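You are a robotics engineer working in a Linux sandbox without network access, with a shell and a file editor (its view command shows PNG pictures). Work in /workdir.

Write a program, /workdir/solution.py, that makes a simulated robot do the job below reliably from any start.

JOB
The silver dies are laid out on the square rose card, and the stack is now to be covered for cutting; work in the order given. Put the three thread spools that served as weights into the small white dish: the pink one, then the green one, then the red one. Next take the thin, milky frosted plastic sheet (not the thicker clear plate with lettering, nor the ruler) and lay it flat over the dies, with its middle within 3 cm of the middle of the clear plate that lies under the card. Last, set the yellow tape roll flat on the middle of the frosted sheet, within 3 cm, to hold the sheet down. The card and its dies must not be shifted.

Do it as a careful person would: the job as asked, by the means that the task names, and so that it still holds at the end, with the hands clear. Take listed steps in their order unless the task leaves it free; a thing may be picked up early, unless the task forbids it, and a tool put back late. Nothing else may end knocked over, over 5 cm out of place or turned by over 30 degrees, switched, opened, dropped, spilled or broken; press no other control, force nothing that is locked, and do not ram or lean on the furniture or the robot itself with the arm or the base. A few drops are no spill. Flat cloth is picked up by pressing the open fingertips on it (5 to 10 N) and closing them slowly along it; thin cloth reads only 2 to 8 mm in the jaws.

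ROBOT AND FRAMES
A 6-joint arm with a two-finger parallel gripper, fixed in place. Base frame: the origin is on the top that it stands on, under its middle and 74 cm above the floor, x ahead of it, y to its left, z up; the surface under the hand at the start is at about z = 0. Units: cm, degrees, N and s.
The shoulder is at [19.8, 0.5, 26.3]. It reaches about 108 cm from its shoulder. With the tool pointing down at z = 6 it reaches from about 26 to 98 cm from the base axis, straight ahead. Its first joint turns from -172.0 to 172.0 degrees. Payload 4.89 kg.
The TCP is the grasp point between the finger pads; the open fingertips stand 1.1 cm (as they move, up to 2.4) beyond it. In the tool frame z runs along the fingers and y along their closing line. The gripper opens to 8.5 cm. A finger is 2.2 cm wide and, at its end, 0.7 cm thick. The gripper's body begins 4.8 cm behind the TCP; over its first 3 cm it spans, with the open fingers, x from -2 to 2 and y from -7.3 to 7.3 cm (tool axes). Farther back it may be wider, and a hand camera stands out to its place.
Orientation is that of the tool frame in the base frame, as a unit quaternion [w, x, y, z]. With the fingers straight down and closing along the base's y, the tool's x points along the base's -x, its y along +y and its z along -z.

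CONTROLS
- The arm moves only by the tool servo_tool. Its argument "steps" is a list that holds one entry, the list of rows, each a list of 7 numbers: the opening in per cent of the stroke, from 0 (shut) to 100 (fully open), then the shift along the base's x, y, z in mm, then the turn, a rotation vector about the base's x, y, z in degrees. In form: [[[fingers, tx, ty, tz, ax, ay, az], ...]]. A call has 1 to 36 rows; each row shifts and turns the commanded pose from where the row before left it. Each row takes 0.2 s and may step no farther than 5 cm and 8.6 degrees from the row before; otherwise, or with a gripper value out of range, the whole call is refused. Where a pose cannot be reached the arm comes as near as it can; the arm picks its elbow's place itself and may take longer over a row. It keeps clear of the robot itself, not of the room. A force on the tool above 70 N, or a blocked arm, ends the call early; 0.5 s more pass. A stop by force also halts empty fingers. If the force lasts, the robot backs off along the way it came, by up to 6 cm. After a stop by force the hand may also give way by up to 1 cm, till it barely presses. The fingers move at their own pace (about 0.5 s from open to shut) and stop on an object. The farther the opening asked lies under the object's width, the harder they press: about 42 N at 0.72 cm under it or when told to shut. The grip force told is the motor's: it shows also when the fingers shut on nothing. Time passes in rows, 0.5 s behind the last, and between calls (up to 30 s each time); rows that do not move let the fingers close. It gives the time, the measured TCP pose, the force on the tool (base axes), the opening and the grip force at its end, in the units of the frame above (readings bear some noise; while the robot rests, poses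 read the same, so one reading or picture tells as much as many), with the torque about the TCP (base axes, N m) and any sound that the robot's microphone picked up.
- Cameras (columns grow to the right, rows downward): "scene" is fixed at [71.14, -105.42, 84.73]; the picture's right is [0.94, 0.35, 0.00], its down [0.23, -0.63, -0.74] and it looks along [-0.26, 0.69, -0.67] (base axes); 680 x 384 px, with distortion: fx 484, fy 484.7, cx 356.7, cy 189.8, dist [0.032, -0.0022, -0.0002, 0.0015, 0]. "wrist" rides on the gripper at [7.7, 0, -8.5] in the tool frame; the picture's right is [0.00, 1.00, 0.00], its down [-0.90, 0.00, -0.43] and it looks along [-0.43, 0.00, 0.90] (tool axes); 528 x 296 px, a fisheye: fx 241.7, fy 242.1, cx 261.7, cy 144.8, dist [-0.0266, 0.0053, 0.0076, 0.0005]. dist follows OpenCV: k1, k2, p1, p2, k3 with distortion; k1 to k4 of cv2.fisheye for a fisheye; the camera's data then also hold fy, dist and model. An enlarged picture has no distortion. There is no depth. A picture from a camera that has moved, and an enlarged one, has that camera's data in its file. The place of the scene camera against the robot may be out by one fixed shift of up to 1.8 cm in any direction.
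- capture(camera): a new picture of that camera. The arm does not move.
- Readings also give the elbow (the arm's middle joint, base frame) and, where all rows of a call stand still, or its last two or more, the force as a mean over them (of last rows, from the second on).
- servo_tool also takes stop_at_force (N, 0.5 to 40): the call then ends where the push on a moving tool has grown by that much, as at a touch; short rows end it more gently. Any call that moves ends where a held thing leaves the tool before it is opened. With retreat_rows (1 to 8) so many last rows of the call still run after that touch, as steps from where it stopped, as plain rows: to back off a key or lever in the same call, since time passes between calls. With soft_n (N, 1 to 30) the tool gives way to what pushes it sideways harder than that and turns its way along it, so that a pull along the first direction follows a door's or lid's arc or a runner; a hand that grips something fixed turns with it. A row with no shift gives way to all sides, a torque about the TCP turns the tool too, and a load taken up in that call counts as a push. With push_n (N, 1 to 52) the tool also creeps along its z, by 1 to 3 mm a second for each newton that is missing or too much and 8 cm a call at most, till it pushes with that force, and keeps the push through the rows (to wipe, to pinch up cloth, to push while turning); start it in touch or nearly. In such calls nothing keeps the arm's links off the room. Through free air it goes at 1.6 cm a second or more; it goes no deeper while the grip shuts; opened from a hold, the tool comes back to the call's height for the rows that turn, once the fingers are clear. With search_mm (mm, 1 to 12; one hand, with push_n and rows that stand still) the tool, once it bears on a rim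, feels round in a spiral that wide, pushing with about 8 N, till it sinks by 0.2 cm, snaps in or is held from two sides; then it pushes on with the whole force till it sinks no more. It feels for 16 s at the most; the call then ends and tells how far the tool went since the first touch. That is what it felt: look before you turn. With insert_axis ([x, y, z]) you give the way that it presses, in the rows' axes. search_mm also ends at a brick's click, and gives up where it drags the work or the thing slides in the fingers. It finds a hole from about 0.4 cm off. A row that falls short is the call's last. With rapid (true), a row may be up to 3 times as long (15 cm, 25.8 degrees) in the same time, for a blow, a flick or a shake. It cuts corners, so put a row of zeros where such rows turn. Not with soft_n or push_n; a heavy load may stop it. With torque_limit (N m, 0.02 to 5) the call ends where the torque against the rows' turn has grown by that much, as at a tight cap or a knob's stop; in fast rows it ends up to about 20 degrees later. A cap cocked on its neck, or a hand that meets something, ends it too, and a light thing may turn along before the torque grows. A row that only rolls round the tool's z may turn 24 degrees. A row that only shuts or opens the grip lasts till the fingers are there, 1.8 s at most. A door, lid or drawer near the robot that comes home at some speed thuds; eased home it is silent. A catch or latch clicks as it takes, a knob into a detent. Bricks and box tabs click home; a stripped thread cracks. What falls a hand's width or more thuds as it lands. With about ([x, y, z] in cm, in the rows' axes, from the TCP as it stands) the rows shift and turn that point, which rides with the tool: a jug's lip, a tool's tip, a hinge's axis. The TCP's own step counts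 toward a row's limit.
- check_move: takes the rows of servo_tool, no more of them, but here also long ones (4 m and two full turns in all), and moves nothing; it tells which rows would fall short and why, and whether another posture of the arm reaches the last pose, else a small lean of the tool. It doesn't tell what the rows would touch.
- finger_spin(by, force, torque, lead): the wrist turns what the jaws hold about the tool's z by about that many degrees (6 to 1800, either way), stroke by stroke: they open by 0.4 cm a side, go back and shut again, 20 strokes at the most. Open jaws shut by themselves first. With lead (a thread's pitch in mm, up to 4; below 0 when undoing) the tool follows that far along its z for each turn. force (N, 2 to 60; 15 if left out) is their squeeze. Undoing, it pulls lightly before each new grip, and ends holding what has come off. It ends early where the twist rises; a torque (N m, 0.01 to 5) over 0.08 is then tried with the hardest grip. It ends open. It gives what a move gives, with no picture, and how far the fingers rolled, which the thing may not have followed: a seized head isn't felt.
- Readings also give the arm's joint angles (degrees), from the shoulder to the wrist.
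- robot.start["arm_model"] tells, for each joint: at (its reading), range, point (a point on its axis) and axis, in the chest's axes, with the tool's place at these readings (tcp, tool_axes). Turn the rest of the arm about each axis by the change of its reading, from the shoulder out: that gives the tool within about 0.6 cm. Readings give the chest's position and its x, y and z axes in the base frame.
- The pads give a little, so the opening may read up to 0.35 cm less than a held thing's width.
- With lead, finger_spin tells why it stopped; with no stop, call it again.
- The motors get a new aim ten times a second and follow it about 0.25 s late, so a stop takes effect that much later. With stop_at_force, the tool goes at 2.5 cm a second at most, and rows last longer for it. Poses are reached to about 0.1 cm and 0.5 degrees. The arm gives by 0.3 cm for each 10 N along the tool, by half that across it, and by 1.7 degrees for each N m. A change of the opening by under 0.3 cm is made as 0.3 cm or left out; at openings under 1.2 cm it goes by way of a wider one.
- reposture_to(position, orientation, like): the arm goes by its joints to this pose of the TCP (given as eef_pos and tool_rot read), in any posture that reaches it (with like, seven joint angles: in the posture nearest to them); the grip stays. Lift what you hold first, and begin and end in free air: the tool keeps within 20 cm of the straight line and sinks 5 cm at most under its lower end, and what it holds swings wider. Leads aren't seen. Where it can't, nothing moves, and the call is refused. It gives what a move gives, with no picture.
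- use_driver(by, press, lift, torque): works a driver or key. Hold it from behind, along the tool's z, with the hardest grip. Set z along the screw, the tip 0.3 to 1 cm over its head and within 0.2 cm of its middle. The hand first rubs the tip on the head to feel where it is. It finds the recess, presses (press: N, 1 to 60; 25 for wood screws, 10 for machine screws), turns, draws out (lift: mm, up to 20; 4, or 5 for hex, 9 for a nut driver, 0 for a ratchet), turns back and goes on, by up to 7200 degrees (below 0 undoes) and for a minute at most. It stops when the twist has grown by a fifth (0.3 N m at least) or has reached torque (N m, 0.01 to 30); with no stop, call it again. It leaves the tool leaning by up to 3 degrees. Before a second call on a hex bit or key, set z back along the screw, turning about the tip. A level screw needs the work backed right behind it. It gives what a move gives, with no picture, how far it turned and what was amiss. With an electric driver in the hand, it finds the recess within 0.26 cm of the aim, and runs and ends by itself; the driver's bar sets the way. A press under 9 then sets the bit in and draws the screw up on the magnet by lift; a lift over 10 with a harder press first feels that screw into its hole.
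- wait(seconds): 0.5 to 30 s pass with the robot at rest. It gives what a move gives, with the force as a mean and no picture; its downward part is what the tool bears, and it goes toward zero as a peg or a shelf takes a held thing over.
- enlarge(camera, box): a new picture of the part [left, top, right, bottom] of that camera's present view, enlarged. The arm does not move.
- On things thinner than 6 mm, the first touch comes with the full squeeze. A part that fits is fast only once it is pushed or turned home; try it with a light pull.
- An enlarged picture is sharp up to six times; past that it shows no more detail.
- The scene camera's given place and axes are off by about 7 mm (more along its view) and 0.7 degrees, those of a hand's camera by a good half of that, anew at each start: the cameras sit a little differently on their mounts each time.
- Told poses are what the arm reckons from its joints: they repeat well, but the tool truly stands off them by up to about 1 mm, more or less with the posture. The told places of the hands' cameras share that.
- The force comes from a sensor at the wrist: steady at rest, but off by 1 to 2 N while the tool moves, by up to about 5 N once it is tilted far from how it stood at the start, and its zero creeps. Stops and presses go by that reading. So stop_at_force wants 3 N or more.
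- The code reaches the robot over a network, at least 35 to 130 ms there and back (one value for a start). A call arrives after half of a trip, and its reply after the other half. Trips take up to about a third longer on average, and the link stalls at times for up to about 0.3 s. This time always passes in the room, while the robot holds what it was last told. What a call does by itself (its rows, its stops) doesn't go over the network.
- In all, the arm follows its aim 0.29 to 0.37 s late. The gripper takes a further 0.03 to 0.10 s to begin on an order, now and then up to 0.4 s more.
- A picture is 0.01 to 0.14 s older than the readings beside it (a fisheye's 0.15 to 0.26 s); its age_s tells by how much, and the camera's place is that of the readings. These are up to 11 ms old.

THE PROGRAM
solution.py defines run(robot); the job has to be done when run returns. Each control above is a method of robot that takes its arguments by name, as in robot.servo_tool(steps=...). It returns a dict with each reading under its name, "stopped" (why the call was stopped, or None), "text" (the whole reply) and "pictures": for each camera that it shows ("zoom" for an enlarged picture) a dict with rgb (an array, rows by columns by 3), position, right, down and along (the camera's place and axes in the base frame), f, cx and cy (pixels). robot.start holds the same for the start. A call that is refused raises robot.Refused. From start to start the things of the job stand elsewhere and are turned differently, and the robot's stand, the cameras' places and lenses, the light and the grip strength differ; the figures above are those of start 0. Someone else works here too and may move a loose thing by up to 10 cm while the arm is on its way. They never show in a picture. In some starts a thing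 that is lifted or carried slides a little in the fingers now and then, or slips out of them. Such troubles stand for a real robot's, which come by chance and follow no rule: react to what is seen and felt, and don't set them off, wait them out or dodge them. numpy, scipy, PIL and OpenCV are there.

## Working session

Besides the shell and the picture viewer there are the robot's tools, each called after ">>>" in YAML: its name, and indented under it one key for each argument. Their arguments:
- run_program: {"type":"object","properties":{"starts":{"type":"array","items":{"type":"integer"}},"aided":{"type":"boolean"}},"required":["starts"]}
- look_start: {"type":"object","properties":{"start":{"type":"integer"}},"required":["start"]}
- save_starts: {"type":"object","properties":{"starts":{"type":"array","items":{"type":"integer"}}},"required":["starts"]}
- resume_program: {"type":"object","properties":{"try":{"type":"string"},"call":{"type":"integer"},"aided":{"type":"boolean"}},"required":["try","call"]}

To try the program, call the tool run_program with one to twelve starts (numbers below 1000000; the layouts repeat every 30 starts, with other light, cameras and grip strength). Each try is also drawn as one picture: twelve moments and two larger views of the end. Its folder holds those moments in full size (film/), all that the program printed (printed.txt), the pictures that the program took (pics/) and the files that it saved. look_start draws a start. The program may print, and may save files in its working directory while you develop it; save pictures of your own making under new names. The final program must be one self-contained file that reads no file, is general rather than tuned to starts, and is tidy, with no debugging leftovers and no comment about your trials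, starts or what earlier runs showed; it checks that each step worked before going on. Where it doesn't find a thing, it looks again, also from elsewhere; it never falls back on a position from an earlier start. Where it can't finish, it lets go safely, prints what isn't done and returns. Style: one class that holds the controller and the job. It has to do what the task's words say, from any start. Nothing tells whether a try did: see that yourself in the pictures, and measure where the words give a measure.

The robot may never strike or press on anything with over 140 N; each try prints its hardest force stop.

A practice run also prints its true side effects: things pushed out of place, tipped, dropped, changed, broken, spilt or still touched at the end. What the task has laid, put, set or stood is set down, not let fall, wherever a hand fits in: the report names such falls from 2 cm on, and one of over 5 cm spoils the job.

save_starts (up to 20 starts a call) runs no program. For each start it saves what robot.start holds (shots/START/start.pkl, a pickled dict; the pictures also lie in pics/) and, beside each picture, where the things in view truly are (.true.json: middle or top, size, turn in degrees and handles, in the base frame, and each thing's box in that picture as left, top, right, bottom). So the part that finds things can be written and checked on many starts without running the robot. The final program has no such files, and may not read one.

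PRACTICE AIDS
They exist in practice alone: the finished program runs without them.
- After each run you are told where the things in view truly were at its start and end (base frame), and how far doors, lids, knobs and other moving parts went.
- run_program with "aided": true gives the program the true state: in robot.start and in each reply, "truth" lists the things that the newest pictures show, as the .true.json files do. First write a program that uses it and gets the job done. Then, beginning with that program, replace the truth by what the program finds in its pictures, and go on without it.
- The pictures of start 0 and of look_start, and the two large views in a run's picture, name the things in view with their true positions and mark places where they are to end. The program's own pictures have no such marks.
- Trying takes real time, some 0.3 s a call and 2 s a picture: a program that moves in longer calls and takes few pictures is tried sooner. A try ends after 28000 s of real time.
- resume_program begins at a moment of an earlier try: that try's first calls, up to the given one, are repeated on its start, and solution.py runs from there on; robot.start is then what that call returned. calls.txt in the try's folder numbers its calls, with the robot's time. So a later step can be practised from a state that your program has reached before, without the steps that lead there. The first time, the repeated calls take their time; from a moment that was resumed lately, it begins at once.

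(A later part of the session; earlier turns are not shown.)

View /workdir/pics/a.png

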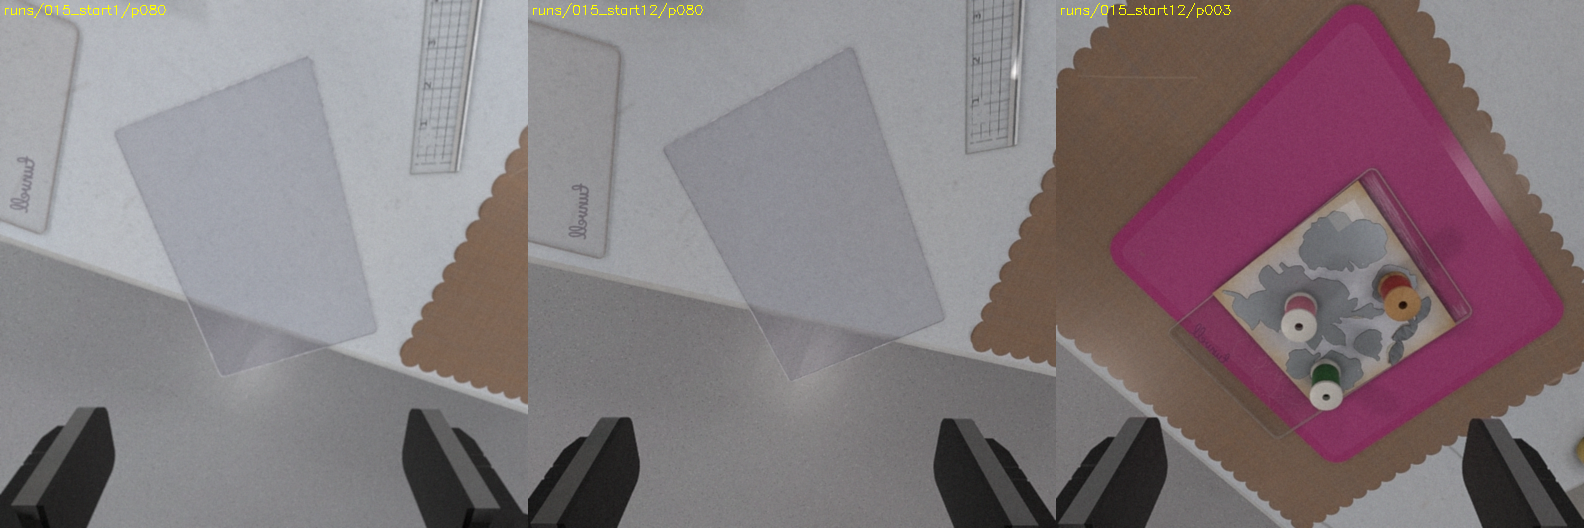

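```bash
cd /workdir/dev && cat -n main.py
```

```text
     1	"""Clear the spools off the dies, cover the dies with the frosted sheet and weigh it down with the tape roll.
     2	
     3	Lengths are in cm and angles in degrees, in the robot's base frame. Things are found by resampling a
     4	picture onto the level plane in which their outline lies and matching that outline, at its true size,
     5	against the directions of the edges there.
     6	"""
     7	from types import SimpleNamespace
     8	
     9	import cv2
    10	import numpy as np
    11	from scipy.optimize import least_squares
    12	from scipy.spatial.transform import Rotation
    13	
    14	UP = np.array([0.0, 0.0, 1.0])
    15	
    16	# The hand
    17	STROKE = 8.5
    18	FINGERTIP_SEEN = np.array([0.0, 0.85, 1.0])  # between the open tips on the camera's side, as tool (y, z, x)
    19	WRIST_BOX = [146, 2, 378, 234]
    20	FIRST_JOINT_LEAD = {'down': -8, 'rolled': -8, 'edge': -27, 'level': -25}
    21	POSTURES = {'down': [0, 50, 0, 65, 110, 90, -8], 'rolled': [0, 60, 0, 50, 110, 90, 160],
    22	            'edge': [0, 70, 0, 40, 30, 25, 90], 'level': [0, 46, 0, 95, 51, -44, 90]}
    23	
    24	# The things
    25	SPOOLS = ('pink', 'green', 'red')
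    26	SPOOL_RADIUS, SPOOL_BORE, SPOOL_HEIGHT = 1.4, 0.33, 4.3
    27	DISH_RADIUS, DISH_RIM, DISH_FLOOR = 5.6, 3.45, 0.75
    28	TAPE_RADIUS, TAPE_BORE, TAPE_HEIGHT = 2.45, 1.57, 1.5
    29	SHEET_WIDTH, SHEET_LENGTH = 15.5, 22.9  # the clear plate has the same size
    30	PLATE_HEIGHT, STACK_HEIGHT = 0.45, 0.7
    31	TOLERANCE = 3.0
    32	
    33	# Colours as (green / red, blue / red) after white balance
    34	PALETTE = {'pale': (1.0, 1.0), 'pink': (0.6, 0.71), 'green': (1.7, 1.07), 'red': (0.36, 0.36),
    35	           'magenta': (0.41, 0.7), 'yellow': (0.85, 0.48), 'brown': (0.81, 0.67)}
    36	
    37	
    38	def turn(axis, degrees):
    39	    return Rotation.from_rotvec(np.radians(degrees) * np.asarray(axis, float)).as_matrix()
    40	
    41	
    42	def towards(degrees):
    43	    """The level unit vector with this bearing."""
    44	    return turn(UP, degrees)[:, 0]
    45	
    46	
    47	def bearing(vector):
    48	    return np.degrees(np.arctan2(vector[1], vector[0]))
    49	
    50	
    51	def apart(a, b):
    52	    """The level distance between two points."""
    53	    return np.linalg.norm((a - b)[:2])
    54	
    55	
    56	def at_height(point, z):
    57	    return np.array([point[0], point[1], z])
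    58	
    59	
    60	def facing(yaw, reference):
    61	    """Of the two directions of an axis, the one nearer to the reference."""
    62	    return reference + (yaw - reference + 90) % 180 - 90
    63	
    64	
    65	def fingers_down(heading, tilt=0):
    66	    """Fingers down, leaning by tilt towards the heading, with the camera behind them."""
    67	    return turn(UP, heading) @ turn([0, -1, 0], tilt) @ np.diag([-1.0, 1.0, -1.0])
    68	
    69	
    70	def fingers_level(heading):
    71	    """Fingers level, one above the other, with the camera on their right."""
    72	    return np.column_stack([towards(heading - 90), -UP, towards(heading)])
    73	
    74	
    75	def tip_reach(gap):
    76	    """How far the fingertips stand beyond the TCP; the fingers swing on links."""
    77	    return np.sqrt(5.7 ** 2 - (gap / 2 - 0.55) ** 2) - 3.3
    78	
    79	
    80	def circles(*radii):
    81	    """An outline is an array of rows (x, y, direction of the edge's normal in radians)."""
    82	    angle = np.linspace(0, 2 * np.pi, 180, endpoint=False)
    83	    return np.vstack([np.c_[r * np.cos(angle), r * np.sin(angle), angle] for r in radii])
    84	
    85	
    86	def lines(*segments):
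    87	    """The outline made of straight pieces (x0, y0, x1, y1)."""
    88	    return np.vstack([np.c_[np.linspace((x0, y0), (x1, y1), 150), np.full(150, np.arctan2(x1 - x0, y0 - y1))]
    89	                      for x0, y0, x1, y1 in segments])
    90	
    91	
    92	def rectangle(width, length):
    93	    """The outline of a rectangle with its width along x, less the rounded corners."""
    94	    x, y, cut = width / 2, length / 2, 0.96
    95	    return lines(*[(s * x, -cut * y, s * x, cut * y) for s in (-1, 1)],
    96	                 *[(-cut * x, s * y, cut * x, s * y) for s in (-1, 1)])
    97	
    98	
    99	SPOOL_OUTLINE = circles(SPOOL_RADIUS, SPOOL_BORE)
   100	DISH_OUTLINE = circles(DISH_RADIUS, DISH_RADIUS - 0.28)
   101	TAPE_OUTLINE = circles(TAPE_RADIUS, TAPE_BORE)
   102	SHEET_OUTLINE = rectangle(SHEET_WIDTH, SHEET_LENGTH)
   103	
   104	
   105	def sample(view, points, blur=0.5):
   106	    """The colours that a view shows at a grid of points, and which of the points are in the picture."""
   107	    local = (points - view.origin) @ view.axes.T
   108	    pixels = (view.focal * local[..., :2] / np.maximum(local[..., 2:], 0.1) + view.centre).astype(np.float32)
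   109	    inside = ((pixels > 1) & (pixels < np.array(view.rgb.shape[1::-1]) - 2)).all(-1) & (local[..., 2] > 0.1)
   110	    rgb = cv2.GaussianBlur(view.rgb, (0, 0), blur)
   111	    return cv2.remap(rgb, pixels, None, cv2.INTER_LINEAR, borderMode=cv2.BORDER_REPLICATE), inside
   112	
   113	
   114	def plan(view, centre, half, cell):
   115	    """The view resampled onto the level square round centre: colours, visibility and the points."""
   116	    ticks = cell * np.arange(-int(half / cell), int(half / cell) + 1)
   117	    points = centre + np.stack(np.meshgrid(ticks, ticks, 0.0), -1)[:, :, 0]
   118	    blur = max(0.5, 0.4 * cell * view.focal / np.linalg.norm(centre - view.origin))
   119	    return (*sample(view, points, blur), points)
   120	
   121	
   122	def has_colour(rgb, name):
   123	    """Where the nearest colour of the palette is the named one."""
   124	    tint = np.log(rgb[..., 1:] + 1) - np.log(rgb[..., :1] + 1)
   125	    miss = {key: np.linalg.norm(tint - np.log(value), axis=-1) for key, value in PALETTE.items()}
   126	    return miss[name] <= np.minimum(np.min(list(miss.values()), axis=0), 0.45)
   127	
   128	
   129	def colour_share(view, points, name):
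   130	    rgb, inside = sample(view, np.array([points]))
   131	    return np.mean(has_colour(rgb, name) & inside)
   132	
   133	
   134	def edge_field(image, inside):
   135	    """Edge directions as two planes, cosine and sine of the doubled angle, weighted down where they are noise."""
   136	    gx, gy = (np.atleast_3d(cv2.Sobel(image, -1, *order)) for order in ((1, 0), (0, 1)))
   137	    cos, sin, energy = (cv2.GaussianBlur(plane.sum(2), (0, 0), 1.0)
   138	                        for plane in (gx * gx - gy * gy, 2 * gx * gy, gx * gx + gy * gy))
   139	    return np.array([cos, sin]) * inside / (energy + 6 * np.median(energy[inside]) + 1e-6)
   140	
   141	
   142	def correlate(field, outline, yaw, cell):
   143	    """For each cell, how well (up to 1) the edges follow the outline when it is laid there, turned by yaw."""
   144	    cells = outline[:, :2] @ turn(UP, yaw)[:2, :2].T / cell
   145	    doubled = 2 * (outline[:, 2] + np.radians(yaw))
   146	    half = int(np.abs(cells).max()) + 2
   147	    corner = np.floor(cells).astype(int)
   148	    score = 0
   149	    for plane, weight in zip(field, (np.cos(doubled), np.sin(doubled))):
   150	        kernel = np.zeros((2 * half + 1, 2 * half + 1), np.float32)
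   151	        for step in ((0, 0), (0, 1), (1, 0), (1, 1)):
   152	            column, row = (corner + step + half).T
   153	            np.add.at(kernel, (row, column), weight * (1 - np.abs(cells - corner - step)).prod(1) / len(cells))
   154	        score = score + cv2.filter2D(plane, -1, kernel, borderType=cv2.BORDER_CONSTANT)
   155	    return score
   156	
   157	
   158	def match(view, outline, near, reach, cell, yaws=(0,), count=1, bright=False):
   159	    """The best places for an outline within reach of near, at its height. With bright, thin light lines count extra."""
   160	    size = np.linalg.norm(outline[:, :2], axis=1).max()
   161	    image, inside, points = plan(view, near, reach + size + 4 * cell, cell)
   162	    if inside.sum() < 100:
   163	        return []
   164	    field = edge_field(image, inside)
   165	    if bright:
   166	        disc = cv2.getStructuringElement(cv2.MORPH_ELLIPSE, (2 * int(0.3 / cell) + 3,) * 2)
   167	        field = (field + edge_field(cv2.morphologyEx(np.log(image.mean(2) + 10), cv2.MORPH_TOPHAT, disc), inside)) / 2
   168	    scores = np.array([correlate(field.astype(np.float32), outline, yaw, cell) for yaw in yaws])
   169	    best = scores.max(0) * (np.linalg.norm(points - near, axis=2) <= reach)
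   170	    found = []
   171	    while len(found) < count and best.max() > 0:
   172	        peak = np.unravel_index(best.argmax(), best.shape)
   173	        index = scores[:, peak[0], peak[1]].argmax()
   174	        distance = np.linalg.norm(points - points[peak], axis=2)
   175	        weight = np.maximum(scores[index] - 0.7 * best[peak], 0) * (distance < 5 * cell)
   176	        found.append(SimpleNamespace(at=np.tensordot(weight, points, 2) / weight.sum(), yaw=yaws[index], score=best[peak]))
   177	        best[distance < size / 2] = 0
   178	    return found
   179	
   180	
   181	def find(view, outline, near, reach, cell, turns=False, count=1, bright=False):
   182	    """Match coarsely, then once more finely round each of the places."""
   183	    coarse = match(view, outline, near, reach, cell, np.arange(0, 180, 2.0) if turns else (0,), count, bright)
   184	    fine = np.arange(-1.5, 1.6, 0.5) if turns else np.zeros(1)
   185	    found = [hit for rough in coarse
   186	             for hit in match(view, outline, rough.at, 3 * cell, cell / 2.5, rough.yaw + fine, 1, bright)]
   187	    return sorted(found, key=lambda hit: -hit.score)
   188	
   189	
   190	def patches(view, colour, near, reach, cell):
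   191	    """The patches of one colour, largest first, each with its middle, area and the bearing of its long axis."""
   192	    image, inside, points = plan(view, near, reach, cell)
   193	    mask = (has_colour(image, colour) & inside).astype(np.uint8)
   194	    count, labels = cv2.connectedComponents(cv2.morphologyEx(mask, cv2.MORPH_OPEN, np.ones((5, 5))))
   195	    found = []
   196	    for label in range(1, count):
   197	        patch = points[labels == label]
   198	        long_axis = np.linalg.eigh(np.cov(patch[:, :2].T))[1][:, 1]
   199	        found.append(SimpleNamespace(at=patch.mean(0), area=len(patch) * cell ** 2, yaw=bearing(long_axis)))
   200	    return sorted(found, key=lambda patch: -patch.area)
   201	
   202	
   203	def haze(view, hit):
   204	    """How much milkier (bluer) things look just inside a sheet-sized rectangle than just outside it."""
   205	    outlines = np.array([rectangle(SHEET_WIDTH + grow, SHEET_LENGTH + grow) for grow in (-1.2, 1.2)])
   206	    rgb, inside = sample(view, hit.at + (outlines * [1, 1, 0]) @ turn(UP, hit.yaw).T, 0.3 * view.focal / np.linalg.norm(hit.at - view.origin))
   207	    blue = np.log((rgb[..., 2] + 1) / (rgb[..., 0] + 1))
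   208	    return np.median((blue[0] - blue[1])[inside.all(0)]) if inside.all(0).any() else -1
   209	
   210	
   211	def is_pale(view, centre):
   212	    return colour_share(view, ring_points(centre, 4) + ring_points(centre, 8), 'pale') > 0.85
   213	
   214	
   215	def ring_points(centre, radius):
   216	    return [centre + radius * towards(angle) for angle in range(0, 360, 10)]
   217	
   218	
   219	class DieCoverer:
   220	    """The arm's controller and the job."""
   221	
   222	    def __init__(self, robot):
   223	        self.robot = robot
   224	        self.model = robot.start['arm_model']
   225	        self.chest = np.array(robot.start['chest position'], float)
   226	        self.pivot = self.chest + self.model['point'][0]
   227	        self.asked_gap = STROKE
   228	        self.camera_offset = None
   229	        self.seen = {}
   230	        self.read(robot.start)
   231	
   232	    # ---------------------------------------------------------------- the arm
   233	
   234	    def read(self, reply):
   235	        """Take in a reply's readings; True if the call ran to its end."""
   236	        w, x, y, z = reply['tool_rot']
   237	        self.position = np.array(reply['eef_pos'], float)
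   238	        self.rotation = Rotation.from_quat([x, y, z, w]).as_matrix()
   239	        self.gap = reply['finger_gap']
   240	        return not reply.get('stopped')
   241	
   242	    def follow(self, poses, **guard):
   243	        """Pass through poses (position, rotation, gap), one a row; False if the arm was stopped."""
   244	        rows, position, rotation = [], self.position, self.rotation
   245	        for next_position, next_rotation, gap in poses:
   246	            twist = np.degrees(Rotation.from_matrix(next_rotation @ rotation.T).as_rotvec())
   247	            rows.append([float(v) for v in (100 * gap / STROKE, *10 * (next_position - position), *twist)])
   248	            position, rotation, self.asked_gap = next_position, next_rotation, gap
   249	        return all(self.read(self.robot.servo_tool(steps=[rows[i:i + 36]], **guard)) for i in range(0, len(rows), 36))
   250	
   251	    def move(self, position, rotation=None, gap=None, step=3.0, **guard):
   252	        """Go straight to a pose, by at most step cm a row."""
   253	        rotation = self.rotation if rotation is None else rotation
   254	        gap = self.asked_gap if gap is None else gap
   255	        shift, twist = position - self.position, Rotation.from_matrix(rotation @ self.rotation.T).as_rotvec()
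   256	        count = int(max(np.linalg.norm(shift) / step, np.degrees(np.linalg.norm(twist)) / min(7, 3 * step))) + 1
   257	        return self.follow([(self.position + part * shift, Rotation.from_rotvec(part * twist).as_matrix() @ self.rotation, gap)
   258	                            for part in np.arange(1, count + 1) / count], **guard)
   259	
   260	    def set_gap(self, gap):
   261	        self.follow([(self.position, self.rotation, gap)] * 3)
   262	
   263	    def rise(self, z):
   264	        if self.position[2] < z - 0.5:
   265	            self.move(at_height(self.position, z), step=2)
   266	
   267	    def holds(self, width):
   268	        return self.gap > self.asked_gap + 0.03 and abs(self.gap - width) < 0.4
   269	
   270	    def heading_to(self, point):
   271	        return bearing(point - self.pivot)
   272	
   273	    def in_range(self, point):
   274	        return 35 < apart(point, self.pivot) < 115 and abs(self.heading_to(point)) < 95
   275	
   276	    def tool_pose(self, joints):
   277	        """Forward kinematics."""
   278	        position = self.chest + self.model['tcp']
   279	        rotation = np.array(self.model['tool_axes'], float).T
   280	        for angle, zero, point, axis in reversed(list(zip(joints, *(self.model[key] for key in ('at', 'point', 'axis'))))):
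   281	            swing = turn(axis, angle - zero)
   282	            position = self.chest + point + swing @ (position - self.chest - point)
< truncated lines 284-417 >
   417	            found = [p for p in patches(view, name, middle + 2 * UP, reach, 0.15) if 2 < p.area < 25]
   418	        elif name == 'sheet':
   419	            found = match(view, SHEET_OUTLINE, middle, reach, 0.35, range(0, 180, 3), 30)
   420	            found = [s for s in found if is_pale(view, s.at) and haze(view, s) > -0.005]
   421	        else:
   422	            outline, height = (DISH_OUTLINE, DISH_RIM) if name == 'dish' else (TAPE_OUTLINE, TAPE_HEIGHT)
   423	            found = match(view, outline, middle + height * UP, reach, 0.22, count=8)
   424	        return [hint.at for hint in found if self.in_range(hint.at)][:4]
   425	
   426	    def places_to_look(self, name):
   427	        """Where the thing was last, then where the scene camera hints, then all over the arm's reach."""
   428	        last = self.seen.get(name) or (self.seen['plate'] if name in SPOOLS else None)
   429	        if last:
   430	            yield last.at, 0
   431	        yield from ((hint, 0) for hint in self.hints(name))
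   432	        if last:
   433	            yield last.at, 40
   434	        sweep = [self.pivot + radius * towards(angle) for radius in (58, 86) for angle in range(-80, 41, 20)]
   435	        yield from ((place, 0) for place in sorted(sweep, key=lambda p: apart(p, last.at if last else self.position)))
   436	
   437	    def locate(self, name):
   438	        """Search with the empty hand until the thing is seen near the middle of a view."""
   439	        ahead = 2 if name in ('plate', 'sheet') else 8
   440	        for place, aside in self.places_to_look(name):
   441	            if not self.in_range(place):
   442	                continue
   443	            view = self.look(place, ahead, aside)
   444	            found = self.spot(name, place, 16, view)
   445	            if found and apart(found.at, place) > 8:
   446	                view = self.look(found.at, ahead)
   447	                found = self.spot(name, found.at, 4, view)
   448	            if found:
   449	                found.view = view
   450	                return found
   451	        raise RuntimeError(f'the {name}{" spool" * (name in SPOOLS)} is not to be found')
   452	
   453	    # ---------------------------------------------------------------- the spools
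   454	
   455	    def take_spool(self, colour, tilt):
   456	        """Lift a standing spool by its upper end, centred so that the die under it isn't dragged."""
   457	        top = self.locate(colour).at
   458	        self.move(top + 7 * UP, fingers_down(self.heading_to(top), tilt), gap=4.7)
   459	        spool = self.spot(colour, top, 3)
   460	        if not spool:
   461	            return False
   462	        self.move(spool.at + 6 * UP)
   463	        if not self.move(spool.at, step=1, stop_at_force=4):
   464	            return False
   465	        tops = self.spool_tops(self.picture(), spool.at, 0.8)
   466	        if not tops:
   467	            return False
   468	        if apart(tops[0].at, self.position) > 0.03:
   469	            self.move(tops[0].at)
   470	        self.set_gap(1.7)
   471	        self.rise(STACK_HEIGHT + 2 * SPOOL_HEIGHT + 2)
   472	        return self.holds(2 * SPOOL_RADIUS)
   473	
   474	    def stand_spool(self, slot, tilt):
   475	        """Stand the held spool in the dish. Three just fit on its floor, so later ones come in from the side."""
   476	        side, twist, entry = ((30, 0, 1.7), (-90, 30, 2.2), (150, -30, 2.3))[slot]
   477	        rest = DISH_FLOOR + SPOOL_HEIGHT
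   478	        dish = self.seen['dish']
   479	        for attempt in range(4):
   480	            rotation = fingers_down(self.slot_heading + twist, tilt)
   481	            self.move(at_height(dish.at, 12), rotation, step=2.5)
   482	            dish = self.holds(2 * SPOOL_RADIUS) and self.spot('dish', dish.at, 12)
   483	            if not dish:
   484	                return False
   485	            out = towards(self.slot_heading + side)
   486	            wide, snug = dish.at + (entry + 0.2 * attempt) * out, dish.at + 1.65 * out
   487	            self.move(at_height(wide, 11))
   488	            if self.move(at_height(wide, rest + 1.15), step=0.5, stop_at_force=3) or self.position[2] < rest + 1.5:
   489	                now = self.spot('dish', dish.at, 12)
   490	                if now and apart(now.at, dish.at) < 0.6:
   491	                    if self.move(at_height(snug, rest + 0.35), step=0.2, stop_at_force=3):
   492	                        self.move(at_height(snug, rest - 0.8), step=0.1, stop_at_force=3)
   493	                    self.set_gap(3.6)
   494	                    self.rise(13)
   495	                    return True
   496	                dish = now or dish
   497	            self.rise(12)
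   498	        return False
   499	
   500	    def spools_in_dish(self):
   501	        dish = self.locate('dish')
   502	        return len(self.spool_tops(dish.view, dish.at, DISH_RADIUS - 1))
   503	
   504	    def clear_spools(self):
   505	        self.slot_heading = self.heading_to(self.locate('dish').at)
   506	        for slot, colour in enumerate(SPOOLS):
   507	            for _ in range(4):
   508	                beyond = at_height(self.seen['dish'].at + 6 * towards(self.slot_heading), 12)
   509	                tilt = self.least_tilt(lambda t: (beyond, fingers_down(self.slot_heading, t)), 'down', range(0, 25, 5))
   510	                if self.take_spool(colour, tilt) and self.stand_spool(slot, tilt) and self.spools_in_dish() > slot:
   511	                    break
   512	            else:
   513	                raise RuntimeError(f'the {colour} spool could not be put into the dish')
   514	
   515	    # ---------------------------------------------------------------- the sheet
   516	
   517	    def table_edge(self, view, near):
   518	        """A point on the table's edge and the edge's bearing, such that the table lies on its left."""
   519	        for edge in find(view, lines((0, -15, 0, 15)), at_height(near, 0), 16, 0.2, turns=True, count=6):
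   520	            inward = towards(facing(edge.yaw, bearing(self.pivot - edge.at)))
   521	            strip = edge.at + np.linspace(-14, 14, 50)[:, None] * np.cross(inward, UP)
   522	            (table, floor), _ = sample(view, np.array([strip + 1.5 * inward, strip - 1.5 * inward]), 2)
   523	            if edge.score > 0.7 and np.median(table) > 1.1 * np.median(floor):
   524	                return SimpleNamespace(at=edge.at, yaw=bearing(inward) - 90)
   525	        return None
   526	
   527	    def sheet_grip(self, sheet, edge):
   528	        """The pose of level fingers on a long side of the sheet where it overhangs, or None if there is no room."""
   529	        yaw = facing(sheet.yaw, edge.yaw)
   530	        if not 20 < yaw - edge.yaw < 55:
   531	            return None
   532	        side, along, outward = sheet.at - SHEET_WIDTH / 2 * towards(yaw), towards(yaw - 90), towards(edge.yaw - 90)
   533	        offset = (3.8 - (side - edge.at) @ outward) / (along @ outward)
   534	        rotation = fingers_level(edge.yaw + 16)
   535	        position = at_height(side + offset * along, 0.05) + 0.5 * rotation[:, 2]
   536	        if not 3 < offset < SHEET_LENGTH / 2 - 1.5 or self.joints_for(position, rotation, 'edge') is None:
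   537	            return None
   538	        return position, rotation
   539	
   540	    def take_sheet(self, position, rotation, edge):
   541	        """Slide the level fingers over and under the overhanging corner, pinch it and bring it in over the table."""
   542	        entry = position - 6 * towards(edge.yaw)
   543	        self.set_gap(3.8)
   544	        self.swing(entry + 14 * UP, rotation, 'edge')
   545	        if self.move(entry, rotation, step=2, stop_at_force=8) and self.move(position, rotation, step=1, stop_at_force=6):
   546	            self.set_gap(0)
   547	            if self.holds(0.08):
   548	                self.move(position + 4 * UP, rotation, step=1)
   549	                self.move(position + 10 * UP + turn(UP, edge.yaw) @ [3, 9, 0], rotation, step=1.5)
   550	                return self.holds(0.08)
   551	        self.move(at_height(entry, self.position[2]), gap=3.8, step=1)
   552	        return False
   553	
   554	    def lay_sheet(self, sheet, position, rotation):
   555	        """Rest the sheet's far side on the stack, then let its near side slide down the lower finger."""
   556	        plate = self.seen['plate']
   557	        yaw = facing(plate.yaw, self.heading_to(plate.at) + 30)
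   558	        swivel = turn(UP, yaw - facing(sheet.yaw, bearing(rotation[:, 2])))
   559	        level, grip = swivel @ rotation, swivel @ at_height(position - sheet.at, 0)
   560	        across, along = towards(yaw), towards(yaw + 90)
   561	        hinge = at_height(plate.at, STACK_HEIGHT) + (SHEET_WIDTH / 2 - 0.3) * across
   562	        side = (grip @ along) * along - SHEET_WIDTH * across
   563	        inset = level.T @ (side + SHEET_WIDTH / 2 * across - grip)
   564	
   565	        def pinched(lift):
   566	            return hinge + lift * UP + turn(along, 18) @ (grip - SHEET_WIDTH / 2 * across), turn(along, 18) @ level
   567	
   568	        def resting(slope, finger_slope, gap):
   569	            tool = turn(along, finger_slope) @ level
   570	            pad = inset + [0, gap / 2, tip_reach(gap) - tip_reach(0)]
   571	            return hinge + turn(along, slope) @ side - tool @ pad, tool, gap
   572	
   573	        self.swing(at_height(plate.at + grip, 12), level, 'level')
   574	        if self.holds(0.08):
   575	            self.move(*pinched(3), step=1)
   576	        if self.holds(0.08):
   577	            self.move(*pinched(0.2), step=0.5, stop_at_force=5)
   578	        if self.holds(0.08):
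   579	            self.follow([resting(17, 18, 1.5)] * 2)
   580	            self.follow([resting(17 - 5 * t, 18 + 4 * t, 1.5 + 3.5 * t) for t in np.linspace(0.1, 1, 10)])
   581	            self.follow([resting(12 - 4 * t, 22 + 8 * t, 5) for t in np.linspace(0.125, 1, 8)], stop_at_force=6)
   582	            self.move(self.position - 4.5 * across, step=0.2)
   583	        self.move(at_height(self.position - 2.5 * across, 19), step=2)
   584	        self.seen['sheet'].at = plate.at
   585	
   586	    def cover_dies(self):
   587	        plate, edge = self.seen['plate'], None
   588	        for _ in range(5):
   589	            sheet = self.locate('sheet')
   590	            if apart(sheet.at, plate.at) < TOLERANCE - 0.7:
   591	                return
   592	            edge = edge or self.table_edge(sheet.view, sheet.at)
   593	            grip = edge and self.sheet_grip(sheet, edge)
   594	            if not grip:
   595	                break
   596	            if self.take_sheet(*grip, edge):
   597	                self.lay_sheet(sheet, *grip)
   598	        raise RuntimeError('the sheet could not be laid on the dies')
   599	
   600	    # ---------------------------------------------------------------- the tape roll
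   601	
   602	    def take_tape(self, top):
   603	        """Grip the roll across, with the hand rolled so that its camera stays clear of the table when it leans."""
   604	        def pose_at(tilt):
   605	            rotation = fingers_down(heading, tilt) @ turn(UP, 180)
   606	            tips = top + (0.25 - TAPE_HEIGHT + 0.44 * np.sin(np.radians(tilt))) * UP
   607	            return tips - rotation @ [-0.66, 0, tip_reach(2 * TAPE_RADIUS)], rotation
   608	
   609	        heading = self.heading_to(top) + 10
   610	        tilt = self.least_tilt(pose_at, 'rolled', range(10, 65, 5))
   611	        position, rotation = pose_at(tilt)
   612	        self.swing(position + 12 * UP - 5 * rotation[:, 2], rotation, 'rolled')
   613	        for height, guard in ((4, {}), (0, {'stop_at_force': 5})):
   614	            tape = self.spot('tape', top, 1.5)
   615	            if not tape:
   616	                return False
   617	            top = tape.at
   618	            if not self.move(pose_at(tilt)[0] + height * UP, rotation, gap=6.8, step=2 if height else 0.5, **guard):
   619	                return False
   620	        if not self.spot('tape', top, 0.8):
   621	            return False
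   622	        self.set_gap(3.8)
   623	        return self.holds(2 * TAPE_RADIUS)
   624	
   625	    def set_tape(self, target):
   626	        """Carry the held roll low over the table and set it down on the target."""
   627	        top, dish = self.seen['tape'].at, self.seen['dish'].at
   628	        hold = self.position - top
   629	        way = np.linspace(top, target, 20)
   630	        lift = 7.0 if min(apart(point, dish) for point in way) < 14 else 3.0
   631	        for place in (top, target):
   632	            self.move(at_height(place, TAPE_HEIGHT + lift) + hold, step=2)
   633	            self.seen['tape'].at = self.position - hold
   634	            if not self.holds(2 * TAPE_RADIUS):
   635	                return
   636	        held = find(self.picture(), TAPE_OUTLINE, self.position - hold, 2, 0.1)
   637	        if held and held[0].score > 0.4:
   638	            hold = self.position - held[0].at
   639	        self.move(at_height(target, STACK_HEIGHT + TAPE_HEIGHT + 1.2) + hold, step=0.5, stop_at_force=3)
   640	        self.move(at_height(target, STACK_HEIGHT + TAPE_HEIGHT - 0.5) + hold, step=0.1, stop_at_force=3)
   641	        self.set_gap(6)
   642	
   643	    def weigh_down(self):
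   644	        for _ in range(5):
   645	            sheet, tape = self.seen['sheet'], self.locate('tape')
   646	            if apart(tape.at, sheet.at) < TOLERANCE - 1:
   647	                return
   648	            if self.take_tape(tape.at):
   649	                self.set_tape(sheet.at)
   650	        raise RuntimeError('the tape roll could not be set on the sheet')
   651	
   652	    # ---------------------------------------------------------------- the job
   653	
   654	    def let_go(self):
   655	        """Set down whatever is held and bring the hand clear."""
   656	        if self.gap > self.asked_gap + 0.03:
   657	            self.move(at_height(self.position, 2), step=0.5, stop_at_force=4)
   658	            self.set_gap(min(self.gap + 2, STROKE))
   659	        self.rise(20)
   660	
   661	    def run(self):
   662	        steps = [('finding the plate', lambda: self.locate('plate')), ('putting the spools into the dish', self.clear_spools),
   663	                 ('laying the sheet on the dies', self.cover_dies), ('setting the tape roll on the sheet', self.weigh_down)]
   664	        for index, (_, step) in enumerate(steps):
   665	            try:
   666	                step()
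   667	            except (RuntimeError, self.robot.Refused) as reason:
   668	                print(f'Not done: {", ".join(name for name, _ in steps[index:])} ({reason}).')
   669	                self.let_go()
   670	                return
   671	        print('Done.')
   672	
   673	
   674	def run(robot):
   675	    DieCoverer(robot).run()
```

```bash
cd /workdir/dev && cat hook.py && cat off.py && cat e6.py && ls /workdir /workdir/runs 2>/dev/null
```

```text
# ======== dev hook
import sys as _sys, pickle as _pk, time as _tm, inspect as _in
_log = open('log.txt', 'w', buffering=1)
np.set_printoptions(precision=2, suppress=True, linewidth=200)
def _p(*a): print(*a, file=_log)
def _who():
    return '/'.join(f.function for f in _in.stack()[2:9][::-1] if f.function not in ('run','follow','<genexpr>','call','<lambda>','<module>','_sight','__call__'))
class _Proxy:
    def __init__(s, r): s.r = r; s.start = r.start; s.Refused = r.Refused; s.n = 0; s.prev = {}; s.T = r.start.get('truth') or []; s.job = None; s.inject = None
    def __getattr__(s, name):
        f = getattr(s.r, name)
        def call(**kw):
            if s.inject: s.inject(s, name, kw, _who())
            r = f(**kw); s.n += 1
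            if 'eef_pos' in r: _p(s.n, _who(), r['time_s'], 'p', r['eef_pos'], 'F', r['wrist_force'], 'gap', r['finger_gap'], ('STOP ' + str(r['stopped'])[:70]) if r['stopped'] else '')
            else:
                pic = dict(r['pictures']['zoom']); j = s.job
                pic.update(tcp=j.position, R=j.rotation, gap=j.gap, off=j.camera_offset, truth=r.get('truth'), who=_who(), cam=kw['camera'], seen={k: (v.at, v.yaw) for k, v in j.seen.items()})
                _pk.dump(pic, open(f'p{s.n:03d}.pkl', 'wb')); _p(s.n, _who(), 'PIC', kw['camera'])
            s.T = r.get('truth') or s.T; k = 0
            for t in s.T:
                if 'centre' not in t or 'yaw' not in t: continue
                nm = t['name']; v = (t['centre'], t['yaw'], t['tilt'])
                if 'spool' in nm: continue
                if nm in s.prev and s.prev[nm] != v: _p('      MOVED', nm, v)
                s.prev[nm] = v
            sp = [(t['centre'], t['tilt']) for t in s.T if 'spool' in t['name']]
            if sp and sp != s.prev.get('sp'): _p('      SPOOLS', sp); s.prev['sp'] = sp
            return r
        return call
_s0 = DieCoverer.sightings
def _sight(self, name, view, near, reach):
    o = _s0(self, name, view, near, reach); _p('   see', name, [(h.at, round(float(h.yaw), 1), round(float(h.score), 2)) for h in o]); return o
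DieCoverer.sightings = _sight
_f0 = find
def find(view, outline, near, reach, cell, **kw):
    o = _f0(view, outline, near, reach, cell, **kw); _p('      find', round(float(np.abs(outline[:, :2]).max()), 1), *[f'{h.at[:2]}{h.yaw:.0f}:{h.score:.2f}' for h in o]); return o
INJECT = None
def run(robot):
    px = _Proxy(robot); px.inject = INJECT; job = DieCoverer(px); px.job = job; t = _tm.process_time()
    job.run(); _p('offset', job.camera_offset, 'cpu', _tm.process_time() - t)
import pickle,glob,numpy as np,cv2
from types import SimpleNamespace
import main as M
np.set_printoptions(precision=3,suppress=True,linewidth=200)
def view(f,off=None):
    p=pickle.load(open(f if f.endswith('.pkl') else f+'.pkl','rb')); rgb=p['rgb'].astype(np.float32); w=rgb.min(2); white=np.median(rgb[w>=np.percentile(w,80)],0)
    v=SimpleNamespace(rgb=rgb*(white.mean()/white),origin=np.array(p['position'],float),axes=np.array([p['right'],p['down'],p['along']],float),focal=p['f'],centre=np.array([p['cx'],p['cy']]),p=p)
    off=p.get('off') if off is None else off
    if off is not None and p.get('cam','wrist')=='wrist': v.origin=p['tcp']+off@v.axes
    return v
def tr(v,name,k=0):
    t=[t for t in v.p['truth'] if name in t['name']]; return t[k] if len(t)>k else None
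OLD=sorted(glob.glob('/workdir/runs/01[123]_start*'))
import time,sys
sys.stdout=open('log.txt','w',buffering=1)
class TB(Bot):
    prev={}
    def take(s,r,tag=''):
        s.last=r; s.p=np.array(r['eef_pos']); s.R=quat_R(r['tool_rot']); s.T=r.get('truth') or s.T
        print(tag,'t',r['time_s'],'p',r['eef_pos'],'F',r['wrist_force'],'gap',r['finger_gap'],'gf',r['grasp_force'],'STOP '+str(r['stopped']) if r['stopped'] else '', [l for l in r['text'].split('\n') if 'sound' in l or 'hear' in l])
        k=0
        for t in s.T:
            if 'centre' not in t or 'yaw' not in t: continue
            nm=t['name']
            if 'spool' in nm: nm+=str(k); k+=1
            v=(t['centre'],t['yaw'],t['tilt'])
            if nm in s.prev and s.prev[nm]!=v: print('      MOVED',nm,v,'rel',np.round(s.R.T@(np.array(t['centre'])-s.p),2))
            s.prev[nm]=v
        return r
    def get(s,n): return [t for t in s.T if n in t['name']]
    def pos(s,n,k=0): return np.array(s.get(n)[k].get('centre') or s.get(n)[k].get('top'))
    def snap(s,name,box=None,cam='wrist'):
        r=s.r.enlarge(camera=cam,box=box) if box else s.r.capture(camera=cam)
        pic=dict(list(r['pictures'].values())[0]); pic['truth']=r['truth']; pic['gap']=s.last['finger_gap']; s.take({**s.last,**r},'snap '+name); return s.save(pic,name)
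def feasible(b,p,R,q7=0):
    a=np.degrees(np.arctan2(p[1],p[0]-6))-8
    q,e=b.arm.ik(np.array(p,float),R,[a,60,0,50,100,90,q7]); return e<.01 and q[3]>12 and abs(q[6])<170,q
def flipped(h,t): return down(h,t)@rv([0,0,180])
def run(robot):
    b=TB(robot); b.T=robot.start['truth']; b.take(robot.start)
    Z=[150,30,374,254]
    st=b.pos('stack')
    b.go([st[0]+4,st[1],24],down(0)); b.snap('v0',Z)
    b.go([st[0],st[1]+4,20],down(60)); b.snap('v1',Z)
    b.go([st[0],st[1]-4,20],down(-120)); b.snap('v2',Z)
    for k in range(3):
        d=b.pos('dish'); rad=np.degrees(np.arctan2(d[1],d[0]-6)); h=rad+(0,30,-30)[k]
        tilt=0 if np.hypot(d[0]-6,d[1])<86 else 15
        s=b.pos('spool',k)
        b.go([s[0],s[1],12],down(-20,tilt),op=55); b.snap(f'sp{k}',[200,80,324,204])
        s=b.pos('spool',k)
        if s[2]>3.5 or b.get('spool')[k]['tilt']>20: print('odd spool'); continue
        b.go([s[0],s[1],12]); b.go([s[0],s[1],s[2]+2.2],step=2)
        b.grip(20)
        b.go([s[0],s[1],12],step=2)
        if b.last['finger_gap']<2.3: b.snap(f'lost{k}',cam='scene'); continue
        d=b.pos('dish')
        b.go([d[0],d[1],13],down(h,tilt),step=2.5); b.snap(f'dish{k}',[162,40,362,240])
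        if b.last['finger_gap']<2.3: b.snap(f'lost{k}',cam='scene'); continue
        d=b.pos('dish')
        a=np.radians(rad+(-30+60,-30-60,-30+180)[k]); u=np.array([np.cos(a),np.sin(a)]); t=d[:2]+(1.7,2.2,2.3)[k]*u
        b.go([t[0],t[1],12]); b.go([t[0],t[1],6.2],step=.5,stop_at_force=3)
        t=d[:2]+1.65*u
        b.go([t[0],t[1],5.4],step=.2,stop_at_force=3)
        b.go([t[0],t[1],4.5],step=.1,stop_at_force=3)
        b.grip(42); b.go([t[0],t[1],13],step=2)
    b.snap('dishend',[162,40,362,240])
    c=b.pos('shim')
    b.go([c[0]+2,c[1]-3,26],down(0),op=100); b.snap('sheet',Z)
    c=b.pos('shim'); yaw=b.get('shim')[0]['yaw']
    b.grip(45)
    R=level(16); g=c*[1,1,0]+[-.7,-11.1,.05]
    if abs(yaw-38)<3 and abs(c[1]+61)<.5:
        repost(b,g+[-6,-.2,14],R,[-104,70,0,40,30,25,90])
        b.go(g+[-6,-.2,0],R,step=2,stop_at_force=8)
        b.go(g,R,step=1,stop_at_force=6)
        b.grip(0)
        b.go(g+[0,0,4],R,step=1); b.go(g+[3,9,10],R,step=1.5)
        R0=level(-23)
        repost(b,[st[0]-8,-57,12],R0,[-70,46,0,95,51,-44,90])
        sc=robot.start['pictures']['scene']; u,v=project(sc,st+[0,0,10]); u=int(np.clip(u,120,559)); v=int(np.clip(v,68,315))
        b.snap('held',[u-120,v-68,u+120,v+68],'scene'); b.snap('heldw',Z)
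        if b.last['finger_gap']>0.03:
            c=b.pos('shim'); yaw=-1.
            n=np.array([np.cos(np.radians(yaw)),np.sin(np.radians(yaw)),0]); m=np.cross([0,0,1],n)
            off=c-b.p; off[2]=0; far=st+7.45*n
            def held(theta,lift):
                Q=rv(m*theta); return far+[0,0,lift]+Q@(-7.75*n-off),Q@R0
            b.go(*held(18,4),step=1.5,turn=2); b.go(*held(18,.2),step=.5,stop_at_force=5); b.go(*held(18,.2))
            along=-off@m; e_tool=R0.T@(off-7.75*n+along*m)
            def rest(theta,beta,g):
                e=far+rv(m*theta)@(-15.5*n)+along*m; R=rv(m*beta)@R0
                return e-R@(e_tool+[0,g/2,tipz(g)-tipz(0)]),R,g/8.5*100
            path(b,[rest(17,18,1.5)]*2)
            path(b,[rest(17-5*t,18+4*t,1.5+3.5*t) for t in np.linspace(0,1,11)[1:]])
            path(b,[rest(12-4*t,22+8*t,5) for t in np.linspace(0,1,9)[1:]],stop_at_force=6)
            p=b.p.copy(); b.go(p-n*4.5,step=.2); b.go(p-n*7+[0,0,14],step=2)
        else: b.go(b.p+[0,0,8],op=100)
        repost(b,[st[0]+4,st[1],24],down(0),[-45,40,0,75,115,90,-45]); b.grip(100)
    b.go([st[0]+4,st[1],24],down(0)); b.snap('laid',Z)
    for it in range(2):
        t=b.pos('washi'); h=np.degrees(np.arctan2(t[1],t[0]-6))+10
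        for tilt in range(10,65,5):
            R=flipped(h,tilt); g=np.array([t[0],t[1],.25])-R@[-1.1*.6,0,2.1]+[0,0,.44*np.sin(np.radians(tilt))]
            ok,q=feasible(b,g,R,160)
            if ok and feasible(b,g+[0,0,7],R,160)[0]: break
        print('tilt',tilt,q)
        if it==0: b.go(None,down(-120)); 
        b.go(g+[0,0,7]-R[:,2]*4,R,op=80); b.snap(f'tape{it}',Z)
        if np.linalg.norm(t-b.pos('washi'))<.3: break
    b.go(g+[0,0,4]); b.go(g,step=.5,stop_at_force=5); b.grip(45)
    b.go(g+[0,0,5],step=1.5); b.snap('tapeheld',Z)
    c=b.pos('shim')
    if np.linalg.norm(c-st)>4: c=st
    d=c-b.pos('washi'); d[2]=0
    b.go(b.p+d,step=2.5); d=c-b.pos('washi'); d[2]=0
    b.go(b.p+d+[0,0,-3]); b.go(b.p+[0,0,-2],step=.1,stop_at_force=3); b.grip(70)
    b.go(b.p+[0,0,14]); b.snap('end',Z)
/workdir:
dev
pics
runs
shots
solution.py
start0
tab.py

/workdir/runs:
003_start0
004_start0
005_start0
006_start0
007_start0
008_start0
009_start0
010_start1
010_start27
010_start3
010_start4
011_start1
011_start27
011_start3
011_start4
012_start10
012_start11
012_start12
012_start13
012_start2
012_start5
012_start6
012_start7
012_start8
012_start9
013_start14
013_start15
013_start16
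013_start17
013_start18
013_start19
013_start20
013_start21
013_start22
013_start23
013_start24
013_start25
014_start1
015_start1
015_start12
```

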